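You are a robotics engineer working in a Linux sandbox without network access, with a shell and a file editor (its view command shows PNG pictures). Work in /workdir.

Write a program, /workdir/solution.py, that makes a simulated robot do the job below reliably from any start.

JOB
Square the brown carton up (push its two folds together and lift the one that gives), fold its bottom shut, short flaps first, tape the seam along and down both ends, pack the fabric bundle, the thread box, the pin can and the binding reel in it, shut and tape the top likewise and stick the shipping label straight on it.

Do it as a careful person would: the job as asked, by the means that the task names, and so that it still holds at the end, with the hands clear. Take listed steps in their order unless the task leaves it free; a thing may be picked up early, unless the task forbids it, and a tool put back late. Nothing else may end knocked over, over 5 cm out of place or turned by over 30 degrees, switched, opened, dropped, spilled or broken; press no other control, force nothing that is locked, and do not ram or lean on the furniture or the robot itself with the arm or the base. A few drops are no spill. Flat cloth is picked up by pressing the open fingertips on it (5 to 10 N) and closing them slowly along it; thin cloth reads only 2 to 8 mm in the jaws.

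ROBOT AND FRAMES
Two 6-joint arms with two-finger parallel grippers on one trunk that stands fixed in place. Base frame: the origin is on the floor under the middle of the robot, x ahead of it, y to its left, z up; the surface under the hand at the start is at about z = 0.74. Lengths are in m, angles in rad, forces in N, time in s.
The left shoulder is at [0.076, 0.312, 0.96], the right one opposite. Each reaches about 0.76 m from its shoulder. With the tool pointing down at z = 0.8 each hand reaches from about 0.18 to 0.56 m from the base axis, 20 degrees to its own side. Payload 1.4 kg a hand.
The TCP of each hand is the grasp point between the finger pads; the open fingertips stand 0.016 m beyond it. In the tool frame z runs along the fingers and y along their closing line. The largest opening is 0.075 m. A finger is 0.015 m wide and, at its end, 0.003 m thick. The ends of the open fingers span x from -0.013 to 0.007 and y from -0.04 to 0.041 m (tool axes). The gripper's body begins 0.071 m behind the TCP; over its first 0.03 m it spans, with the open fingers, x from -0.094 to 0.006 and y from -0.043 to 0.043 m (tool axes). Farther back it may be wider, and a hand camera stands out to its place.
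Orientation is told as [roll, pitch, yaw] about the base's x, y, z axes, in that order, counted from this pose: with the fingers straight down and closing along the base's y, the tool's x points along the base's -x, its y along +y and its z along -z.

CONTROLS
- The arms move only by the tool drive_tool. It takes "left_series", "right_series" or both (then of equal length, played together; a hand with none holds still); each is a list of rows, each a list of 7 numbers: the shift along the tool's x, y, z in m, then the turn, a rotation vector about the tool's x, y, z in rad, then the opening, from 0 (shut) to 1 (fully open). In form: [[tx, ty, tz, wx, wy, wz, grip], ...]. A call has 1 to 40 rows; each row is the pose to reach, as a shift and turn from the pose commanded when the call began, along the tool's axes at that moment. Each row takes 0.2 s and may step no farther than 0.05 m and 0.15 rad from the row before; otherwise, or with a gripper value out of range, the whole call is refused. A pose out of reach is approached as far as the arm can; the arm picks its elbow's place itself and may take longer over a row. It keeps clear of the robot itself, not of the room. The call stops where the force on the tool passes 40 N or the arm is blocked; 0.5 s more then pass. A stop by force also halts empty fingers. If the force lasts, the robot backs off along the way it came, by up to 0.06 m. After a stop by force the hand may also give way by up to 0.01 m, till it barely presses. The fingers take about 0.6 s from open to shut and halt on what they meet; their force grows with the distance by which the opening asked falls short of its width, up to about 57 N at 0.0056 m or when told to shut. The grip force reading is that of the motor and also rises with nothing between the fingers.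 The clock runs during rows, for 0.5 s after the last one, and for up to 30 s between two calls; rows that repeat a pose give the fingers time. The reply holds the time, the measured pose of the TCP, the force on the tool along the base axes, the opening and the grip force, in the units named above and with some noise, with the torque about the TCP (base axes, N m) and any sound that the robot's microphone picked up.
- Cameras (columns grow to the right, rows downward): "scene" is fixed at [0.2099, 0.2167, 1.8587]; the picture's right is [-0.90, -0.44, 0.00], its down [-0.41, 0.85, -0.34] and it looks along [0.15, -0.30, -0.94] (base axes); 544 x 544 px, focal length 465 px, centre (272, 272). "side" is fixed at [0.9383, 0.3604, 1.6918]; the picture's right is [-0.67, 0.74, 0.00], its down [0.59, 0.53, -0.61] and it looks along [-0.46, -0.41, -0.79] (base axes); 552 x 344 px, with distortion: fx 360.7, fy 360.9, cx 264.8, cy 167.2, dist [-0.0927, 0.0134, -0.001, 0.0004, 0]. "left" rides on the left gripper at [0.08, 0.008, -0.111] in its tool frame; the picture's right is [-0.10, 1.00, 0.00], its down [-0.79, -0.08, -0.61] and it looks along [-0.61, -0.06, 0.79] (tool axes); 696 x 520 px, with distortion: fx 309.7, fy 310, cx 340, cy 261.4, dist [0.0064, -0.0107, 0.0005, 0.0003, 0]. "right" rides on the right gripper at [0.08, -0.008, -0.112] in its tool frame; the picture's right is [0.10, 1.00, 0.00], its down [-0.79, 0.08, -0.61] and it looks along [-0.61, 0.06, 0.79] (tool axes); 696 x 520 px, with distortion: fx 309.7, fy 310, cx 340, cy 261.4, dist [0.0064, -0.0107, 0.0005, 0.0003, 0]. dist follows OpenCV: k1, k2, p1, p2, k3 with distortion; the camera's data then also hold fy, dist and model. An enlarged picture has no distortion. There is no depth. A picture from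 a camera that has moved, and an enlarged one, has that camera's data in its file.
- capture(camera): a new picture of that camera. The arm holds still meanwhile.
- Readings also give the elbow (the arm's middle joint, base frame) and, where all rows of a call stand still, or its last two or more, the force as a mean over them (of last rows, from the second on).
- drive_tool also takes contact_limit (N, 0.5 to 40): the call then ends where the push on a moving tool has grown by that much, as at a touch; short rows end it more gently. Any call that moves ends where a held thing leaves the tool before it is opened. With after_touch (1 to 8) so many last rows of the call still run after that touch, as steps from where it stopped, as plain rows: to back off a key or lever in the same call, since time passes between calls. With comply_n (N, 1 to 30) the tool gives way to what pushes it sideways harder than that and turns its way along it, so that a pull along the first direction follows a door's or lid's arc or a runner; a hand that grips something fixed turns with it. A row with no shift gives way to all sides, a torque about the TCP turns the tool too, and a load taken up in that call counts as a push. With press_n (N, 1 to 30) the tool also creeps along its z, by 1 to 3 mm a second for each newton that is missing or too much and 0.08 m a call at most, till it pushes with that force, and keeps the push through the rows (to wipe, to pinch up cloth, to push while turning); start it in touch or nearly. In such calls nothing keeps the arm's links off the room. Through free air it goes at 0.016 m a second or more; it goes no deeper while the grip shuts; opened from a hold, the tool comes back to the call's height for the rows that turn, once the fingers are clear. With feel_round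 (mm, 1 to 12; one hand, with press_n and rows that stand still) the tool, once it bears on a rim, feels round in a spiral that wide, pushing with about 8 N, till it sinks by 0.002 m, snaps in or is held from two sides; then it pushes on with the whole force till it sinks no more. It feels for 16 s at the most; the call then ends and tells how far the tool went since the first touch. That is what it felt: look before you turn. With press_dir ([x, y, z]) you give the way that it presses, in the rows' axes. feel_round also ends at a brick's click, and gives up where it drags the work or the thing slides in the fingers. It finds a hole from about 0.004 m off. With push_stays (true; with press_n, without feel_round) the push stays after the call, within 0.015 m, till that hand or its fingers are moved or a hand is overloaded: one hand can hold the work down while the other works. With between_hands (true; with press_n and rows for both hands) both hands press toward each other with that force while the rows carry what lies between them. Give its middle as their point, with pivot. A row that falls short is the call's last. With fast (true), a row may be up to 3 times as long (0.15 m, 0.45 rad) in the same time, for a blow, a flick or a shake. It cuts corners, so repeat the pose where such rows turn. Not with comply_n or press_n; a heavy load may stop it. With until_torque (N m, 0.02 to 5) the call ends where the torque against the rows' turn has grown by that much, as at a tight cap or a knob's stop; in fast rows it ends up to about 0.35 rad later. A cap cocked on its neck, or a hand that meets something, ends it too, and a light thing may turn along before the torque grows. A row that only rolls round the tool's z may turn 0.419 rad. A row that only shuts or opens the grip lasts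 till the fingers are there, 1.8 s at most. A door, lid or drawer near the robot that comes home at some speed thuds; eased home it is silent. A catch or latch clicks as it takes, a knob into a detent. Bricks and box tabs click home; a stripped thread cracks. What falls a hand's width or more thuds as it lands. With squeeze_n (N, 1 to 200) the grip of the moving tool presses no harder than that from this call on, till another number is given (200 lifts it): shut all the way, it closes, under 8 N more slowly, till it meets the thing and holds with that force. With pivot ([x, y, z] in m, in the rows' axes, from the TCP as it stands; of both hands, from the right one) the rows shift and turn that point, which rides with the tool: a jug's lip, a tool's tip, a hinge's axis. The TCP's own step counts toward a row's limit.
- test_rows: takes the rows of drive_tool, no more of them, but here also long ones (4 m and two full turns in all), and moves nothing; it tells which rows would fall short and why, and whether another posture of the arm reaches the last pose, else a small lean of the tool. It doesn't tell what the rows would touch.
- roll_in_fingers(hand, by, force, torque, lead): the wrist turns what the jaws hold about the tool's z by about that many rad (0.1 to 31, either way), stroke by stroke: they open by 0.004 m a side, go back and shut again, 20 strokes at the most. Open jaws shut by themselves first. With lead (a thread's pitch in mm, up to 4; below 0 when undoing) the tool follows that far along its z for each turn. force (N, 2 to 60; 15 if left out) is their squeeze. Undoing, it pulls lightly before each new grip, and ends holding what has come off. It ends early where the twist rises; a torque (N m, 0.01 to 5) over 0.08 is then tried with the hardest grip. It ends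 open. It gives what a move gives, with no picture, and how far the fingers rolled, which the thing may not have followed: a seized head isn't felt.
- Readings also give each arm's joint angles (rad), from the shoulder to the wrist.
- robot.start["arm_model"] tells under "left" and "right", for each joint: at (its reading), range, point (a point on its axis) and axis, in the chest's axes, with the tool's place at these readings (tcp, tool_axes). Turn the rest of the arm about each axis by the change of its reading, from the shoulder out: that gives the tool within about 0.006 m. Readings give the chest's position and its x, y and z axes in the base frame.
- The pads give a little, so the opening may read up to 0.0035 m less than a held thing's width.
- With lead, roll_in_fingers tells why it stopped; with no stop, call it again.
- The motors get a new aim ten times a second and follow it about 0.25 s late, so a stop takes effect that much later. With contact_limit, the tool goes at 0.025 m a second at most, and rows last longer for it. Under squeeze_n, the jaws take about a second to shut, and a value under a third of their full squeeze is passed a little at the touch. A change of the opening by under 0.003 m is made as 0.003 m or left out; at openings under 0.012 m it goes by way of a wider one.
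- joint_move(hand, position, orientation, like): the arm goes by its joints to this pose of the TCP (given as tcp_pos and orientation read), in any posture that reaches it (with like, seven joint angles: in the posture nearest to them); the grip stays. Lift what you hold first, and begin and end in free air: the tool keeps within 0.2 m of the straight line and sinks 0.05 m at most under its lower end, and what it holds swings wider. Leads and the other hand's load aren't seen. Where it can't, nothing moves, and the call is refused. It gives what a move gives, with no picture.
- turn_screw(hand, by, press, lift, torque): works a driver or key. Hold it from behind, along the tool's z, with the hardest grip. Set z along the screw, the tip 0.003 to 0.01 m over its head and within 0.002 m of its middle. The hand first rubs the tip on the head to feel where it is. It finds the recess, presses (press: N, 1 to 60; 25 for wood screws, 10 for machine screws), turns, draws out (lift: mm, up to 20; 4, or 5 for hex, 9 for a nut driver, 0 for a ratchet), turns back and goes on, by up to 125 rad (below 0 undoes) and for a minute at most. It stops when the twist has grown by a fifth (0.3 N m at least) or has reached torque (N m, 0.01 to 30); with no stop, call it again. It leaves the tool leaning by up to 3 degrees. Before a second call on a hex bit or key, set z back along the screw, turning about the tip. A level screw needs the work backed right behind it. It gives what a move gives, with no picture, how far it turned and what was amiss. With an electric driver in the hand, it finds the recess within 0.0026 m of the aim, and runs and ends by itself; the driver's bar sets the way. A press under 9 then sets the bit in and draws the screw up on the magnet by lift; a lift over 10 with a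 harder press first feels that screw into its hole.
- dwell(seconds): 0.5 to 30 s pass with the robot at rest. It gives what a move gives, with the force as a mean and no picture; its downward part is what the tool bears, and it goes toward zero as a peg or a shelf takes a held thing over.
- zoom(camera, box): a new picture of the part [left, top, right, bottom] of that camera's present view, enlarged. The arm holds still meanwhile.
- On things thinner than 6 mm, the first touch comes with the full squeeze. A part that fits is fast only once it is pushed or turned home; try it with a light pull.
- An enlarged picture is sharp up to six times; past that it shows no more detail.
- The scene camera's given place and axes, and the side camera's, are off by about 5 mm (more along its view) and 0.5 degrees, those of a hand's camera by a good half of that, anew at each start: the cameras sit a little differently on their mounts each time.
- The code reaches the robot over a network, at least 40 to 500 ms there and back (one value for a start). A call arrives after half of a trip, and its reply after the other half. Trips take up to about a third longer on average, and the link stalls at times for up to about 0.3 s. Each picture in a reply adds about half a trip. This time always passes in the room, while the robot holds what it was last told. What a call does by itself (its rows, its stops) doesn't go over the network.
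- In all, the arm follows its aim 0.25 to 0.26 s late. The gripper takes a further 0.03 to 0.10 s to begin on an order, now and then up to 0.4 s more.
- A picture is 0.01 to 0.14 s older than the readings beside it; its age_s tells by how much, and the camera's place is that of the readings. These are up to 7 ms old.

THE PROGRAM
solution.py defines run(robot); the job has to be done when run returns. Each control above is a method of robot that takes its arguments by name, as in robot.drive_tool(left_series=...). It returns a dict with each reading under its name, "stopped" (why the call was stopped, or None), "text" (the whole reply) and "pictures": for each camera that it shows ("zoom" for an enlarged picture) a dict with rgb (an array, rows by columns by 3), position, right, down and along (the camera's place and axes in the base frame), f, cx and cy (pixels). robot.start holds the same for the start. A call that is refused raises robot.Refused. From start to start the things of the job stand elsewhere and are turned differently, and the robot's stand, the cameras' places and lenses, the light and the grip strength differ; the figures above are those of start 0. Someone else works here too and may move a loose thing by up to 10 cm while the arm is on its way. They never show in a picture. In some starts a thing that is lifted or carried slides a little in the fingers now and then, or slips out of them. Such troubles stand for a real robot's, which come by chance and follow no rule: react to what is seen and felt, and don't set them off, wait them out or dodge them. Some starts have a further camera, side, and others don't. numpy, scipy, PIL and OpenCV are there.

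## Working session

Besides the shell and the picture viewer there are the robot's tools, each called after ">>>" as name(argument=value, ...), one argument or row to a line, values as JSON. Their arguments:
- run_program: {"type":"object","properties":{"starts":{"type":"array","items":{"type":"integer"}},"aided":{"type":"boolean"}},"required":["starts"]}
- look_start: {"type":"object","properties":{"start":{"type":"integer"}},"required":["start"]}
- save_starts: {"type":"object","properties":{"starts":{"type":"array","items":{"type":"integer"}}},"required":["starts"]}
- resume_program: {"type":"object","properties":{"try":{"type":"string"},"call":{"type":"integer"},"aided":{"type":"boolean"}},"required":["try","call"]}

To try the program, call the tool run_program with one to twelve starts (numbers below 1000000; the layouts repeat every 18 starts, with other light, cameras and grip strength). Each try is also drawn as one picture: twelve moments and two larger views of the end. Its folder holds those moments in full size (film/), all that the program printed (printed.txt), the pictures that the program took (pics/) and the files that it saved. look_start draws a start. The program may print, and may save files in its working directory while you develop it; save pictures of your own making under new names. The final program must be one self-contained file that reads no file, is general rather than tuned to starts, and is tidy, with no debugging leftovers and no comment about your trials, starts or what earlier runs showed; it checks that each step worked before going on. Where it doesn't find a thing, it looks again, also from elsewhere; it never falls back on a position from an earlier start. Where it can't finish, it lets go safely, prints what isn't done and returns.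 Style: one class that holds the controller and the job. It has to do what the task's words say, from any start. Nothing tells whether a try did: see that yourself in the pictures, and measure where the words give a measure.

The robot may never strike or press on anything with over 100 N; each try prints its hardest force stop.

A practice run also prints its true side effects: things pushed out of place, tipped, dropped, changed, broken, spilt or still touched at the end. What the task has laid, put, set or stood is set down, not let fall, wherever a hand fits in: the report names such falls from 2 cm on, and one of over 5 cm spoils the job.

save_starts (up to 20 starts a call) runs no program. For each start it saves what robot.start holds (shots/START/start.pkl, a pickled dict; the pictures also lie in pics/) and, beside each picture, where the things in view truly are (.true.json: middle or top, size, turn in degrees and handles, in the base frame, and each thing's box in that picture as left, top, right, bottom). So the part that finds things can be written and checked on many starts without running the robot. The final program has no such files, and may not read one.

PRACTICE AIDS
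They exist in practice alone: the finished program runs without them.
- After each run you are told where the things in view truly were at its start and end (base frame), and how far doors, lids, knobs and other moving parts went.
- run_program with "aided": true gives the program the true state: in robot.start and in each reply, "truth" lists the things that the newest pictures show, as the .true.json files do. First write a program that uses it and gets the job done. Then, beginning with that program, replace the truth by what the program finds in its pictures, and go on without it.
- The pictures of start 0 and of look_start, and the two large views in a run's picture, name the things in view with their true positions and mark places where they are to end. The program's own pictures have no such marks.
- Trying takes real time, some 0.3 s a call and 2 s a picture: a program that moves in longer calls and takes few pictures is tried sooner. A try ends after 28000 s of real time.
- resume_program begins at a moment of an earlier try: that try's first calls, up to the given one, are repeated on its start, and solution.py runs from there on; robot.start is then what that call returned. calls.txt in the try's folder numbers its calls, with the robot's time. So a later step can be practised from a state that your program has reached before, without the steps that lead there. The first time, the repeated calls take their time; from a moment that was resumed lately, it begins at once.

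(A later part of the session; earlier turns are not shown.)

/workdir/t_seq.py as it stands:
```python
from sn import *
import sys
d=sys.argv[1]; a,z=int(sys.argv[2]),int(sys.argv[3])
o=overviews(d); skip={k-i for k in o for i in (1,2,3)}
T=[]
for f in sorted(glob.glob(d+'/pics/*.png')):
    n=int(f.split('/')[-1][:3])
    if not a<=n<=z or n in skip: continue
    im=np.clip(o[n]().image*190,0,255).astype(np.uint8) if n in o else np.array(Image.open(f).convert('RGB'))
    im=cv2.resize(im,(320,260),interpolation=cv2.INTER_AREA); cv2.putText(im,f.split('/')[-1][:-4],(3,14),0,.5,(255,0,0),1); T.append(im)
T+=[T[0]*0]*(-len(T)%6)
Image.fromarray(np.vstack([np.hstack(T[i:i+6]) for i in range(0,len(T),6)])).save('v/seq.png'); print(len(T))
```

View /workdir/v/m.png

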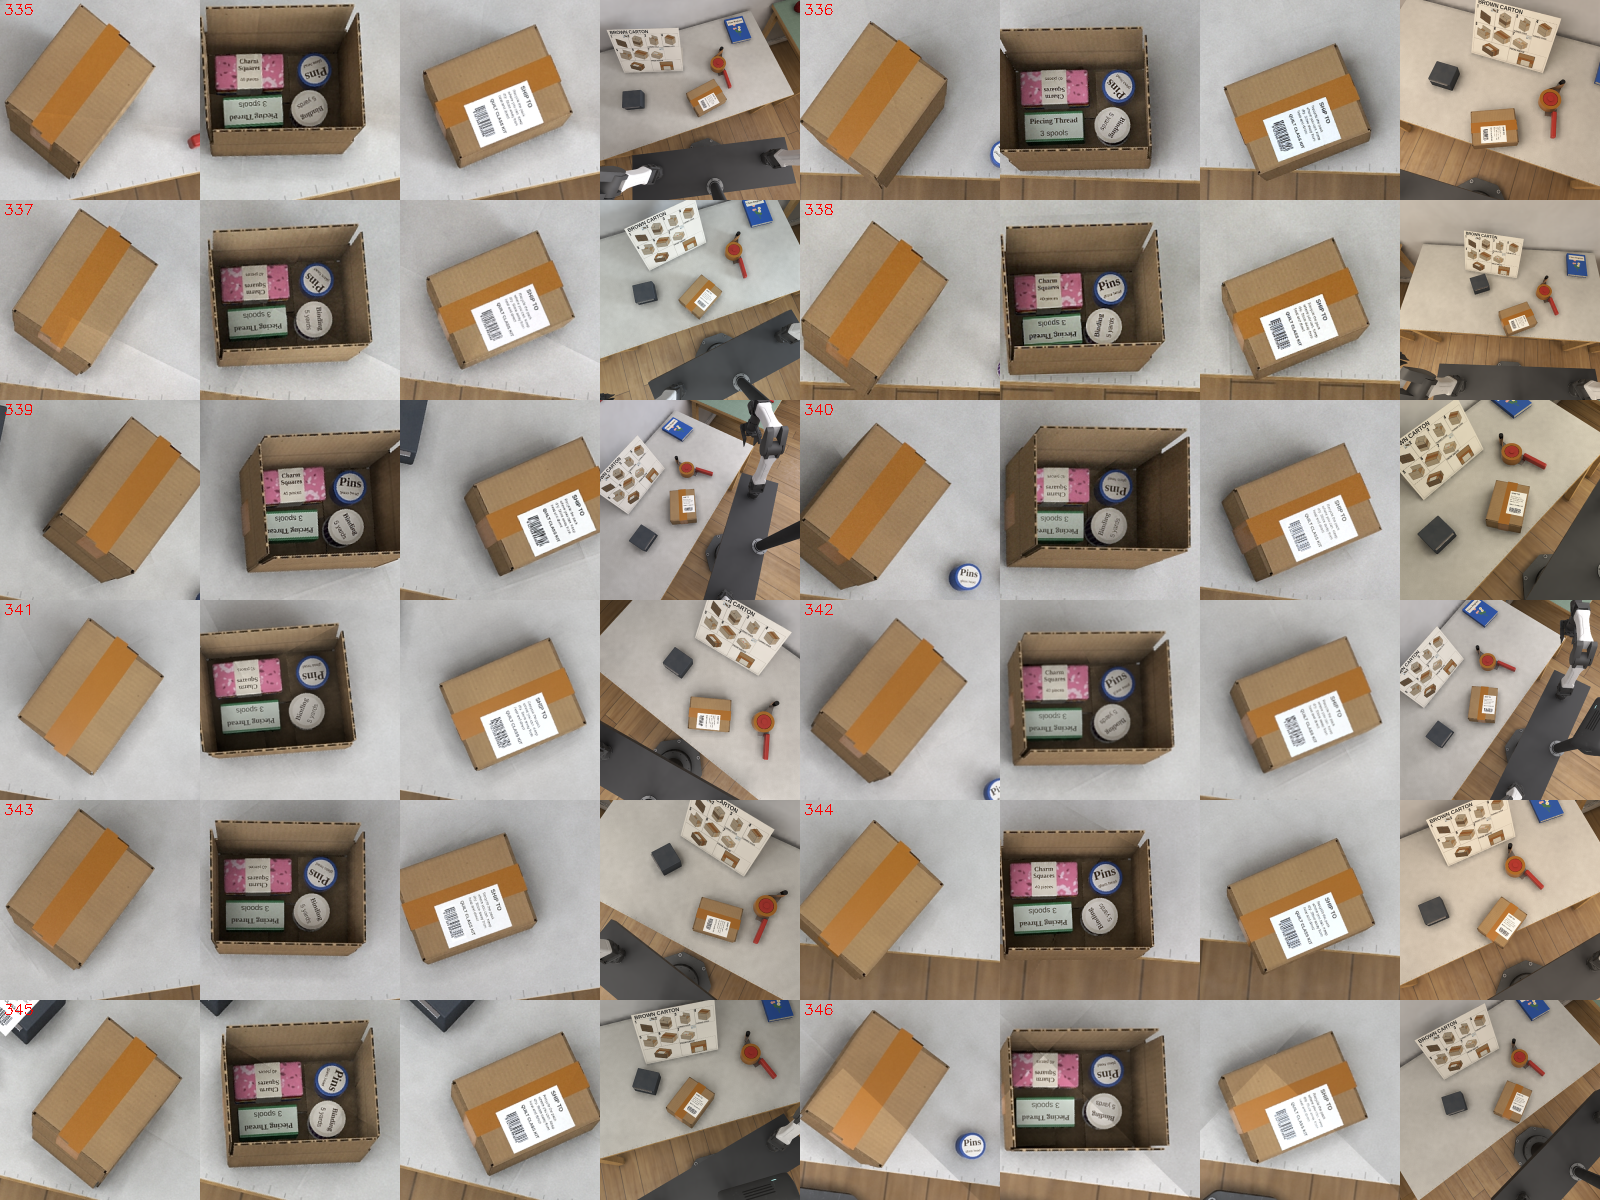

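View /workdir/v/all339.png

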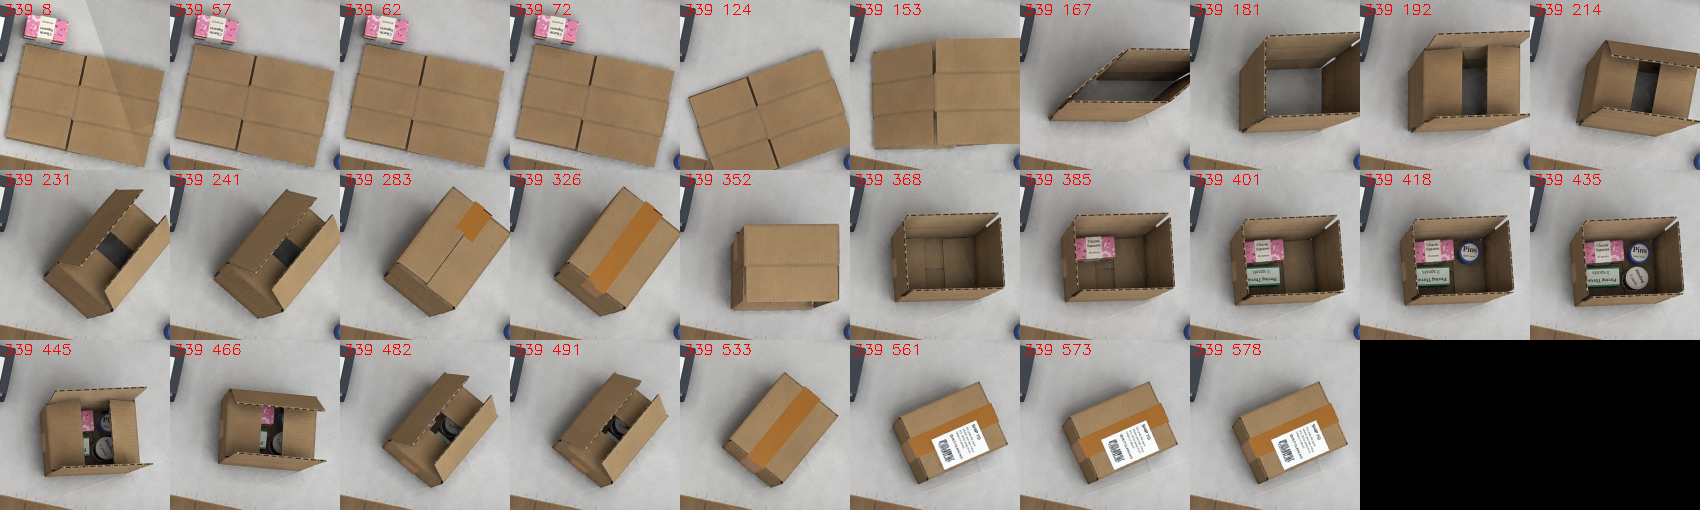

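View /workdir/v/all340.png

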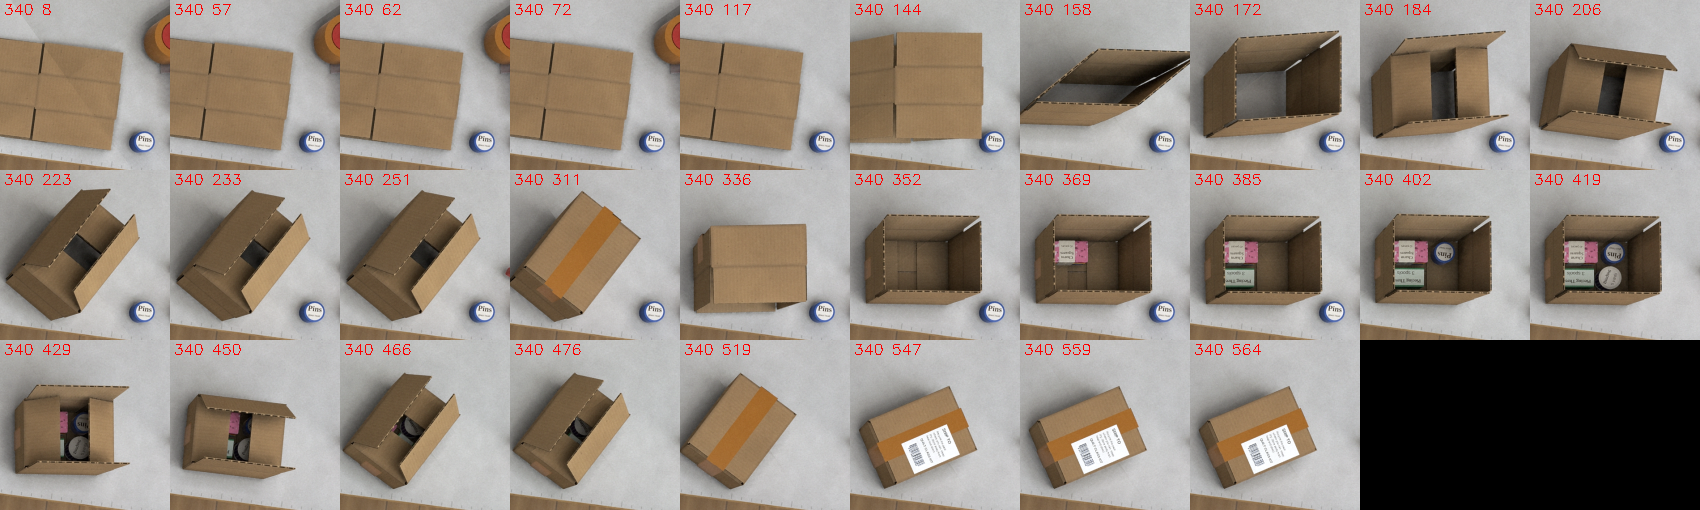

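```bash
cd /workdir && export OMP_NUM_THREADS=1 && python3 t_seq.py runs/117_start339 72 125 && cp v/seq.png v/seq339.png && python3 t_seq.py runs/117_start340 233 256; cmp solution.py runs/117_start346/solution.py && echo "solution.py is the version just run"; python3 lint.py | head -5; grep -n -i -E "open\(|truth|pickle|debug|todo" solution.py
```

```text
12
12
solution.py is the version just run
no doc: ['__init__', 'read_joints', 'pose', 'opening', 'tcp', 'go', 'grip', 'zoom', 'hand_view', 'holds_card', 'hold_card', 'pinch_long_flap', 'release_long_flap', 'stand_on_bottom', 'label_spot', 'gun_is_home']
no doc: ['vec', 'norm', 'unit', 'sin', 'cos', 'bearing', 'rotation', 'rotation_vector', 'turn', 'place', 'inverse', 'shifted', 'between', 'base', 'forward', 'ball_gap', 'level_gap', 'upright', 'sheared', 'on_edge', 'carton_posts', 'table_colour', 'view_of', 'project', 'sample', 'plan_of', 'brownness', 'disc', 'detect_item', 'silhouette', 'edge_points', 'parked', 'backed', 'above', 'short_push', 'long_push', 'item_grasps', 'require', 'run']
```

View /workdir/v/seq339.png

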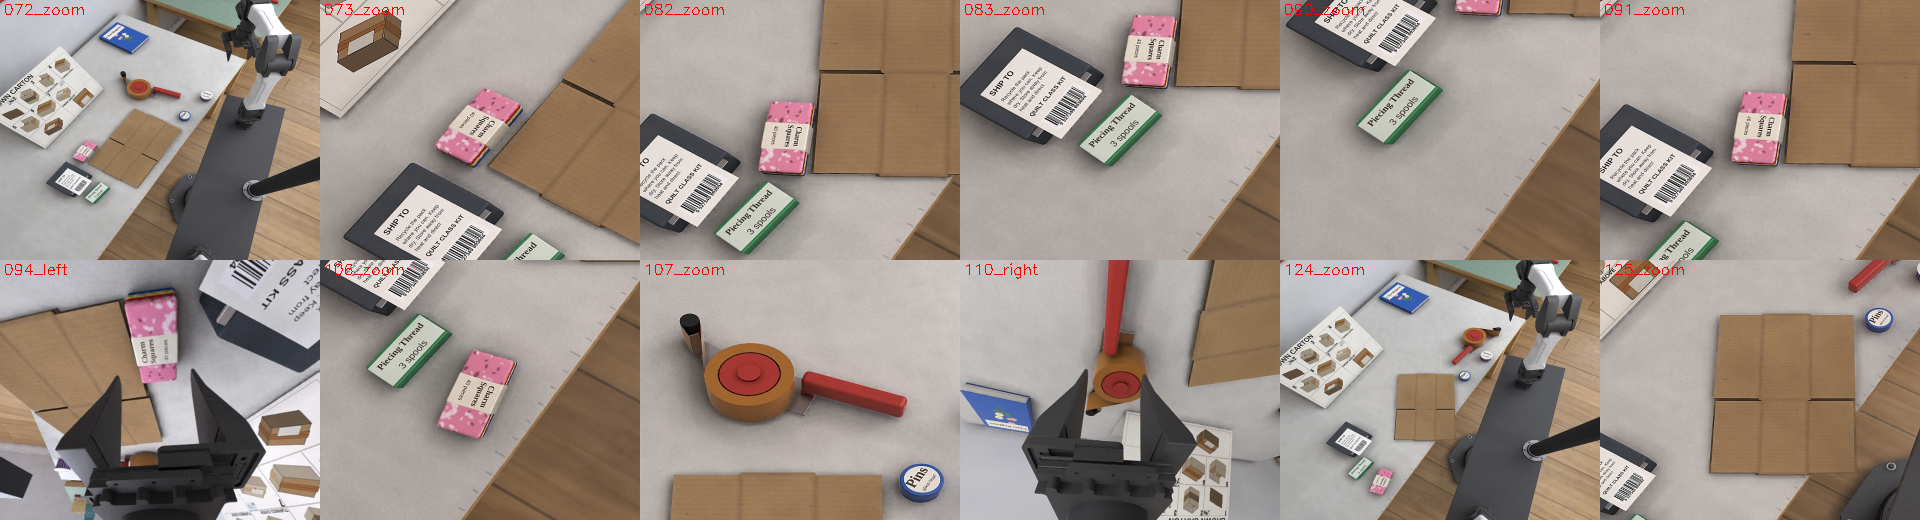

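View /workdir/v/seq.png

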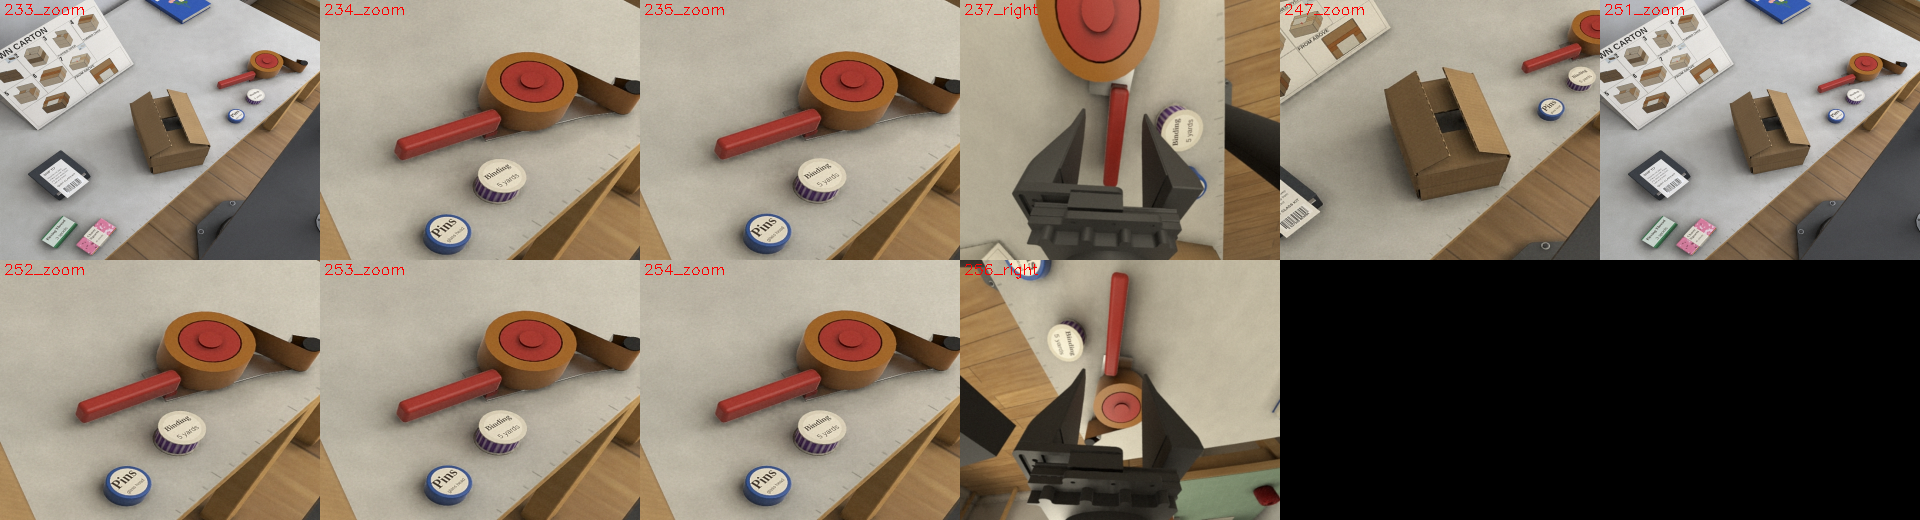

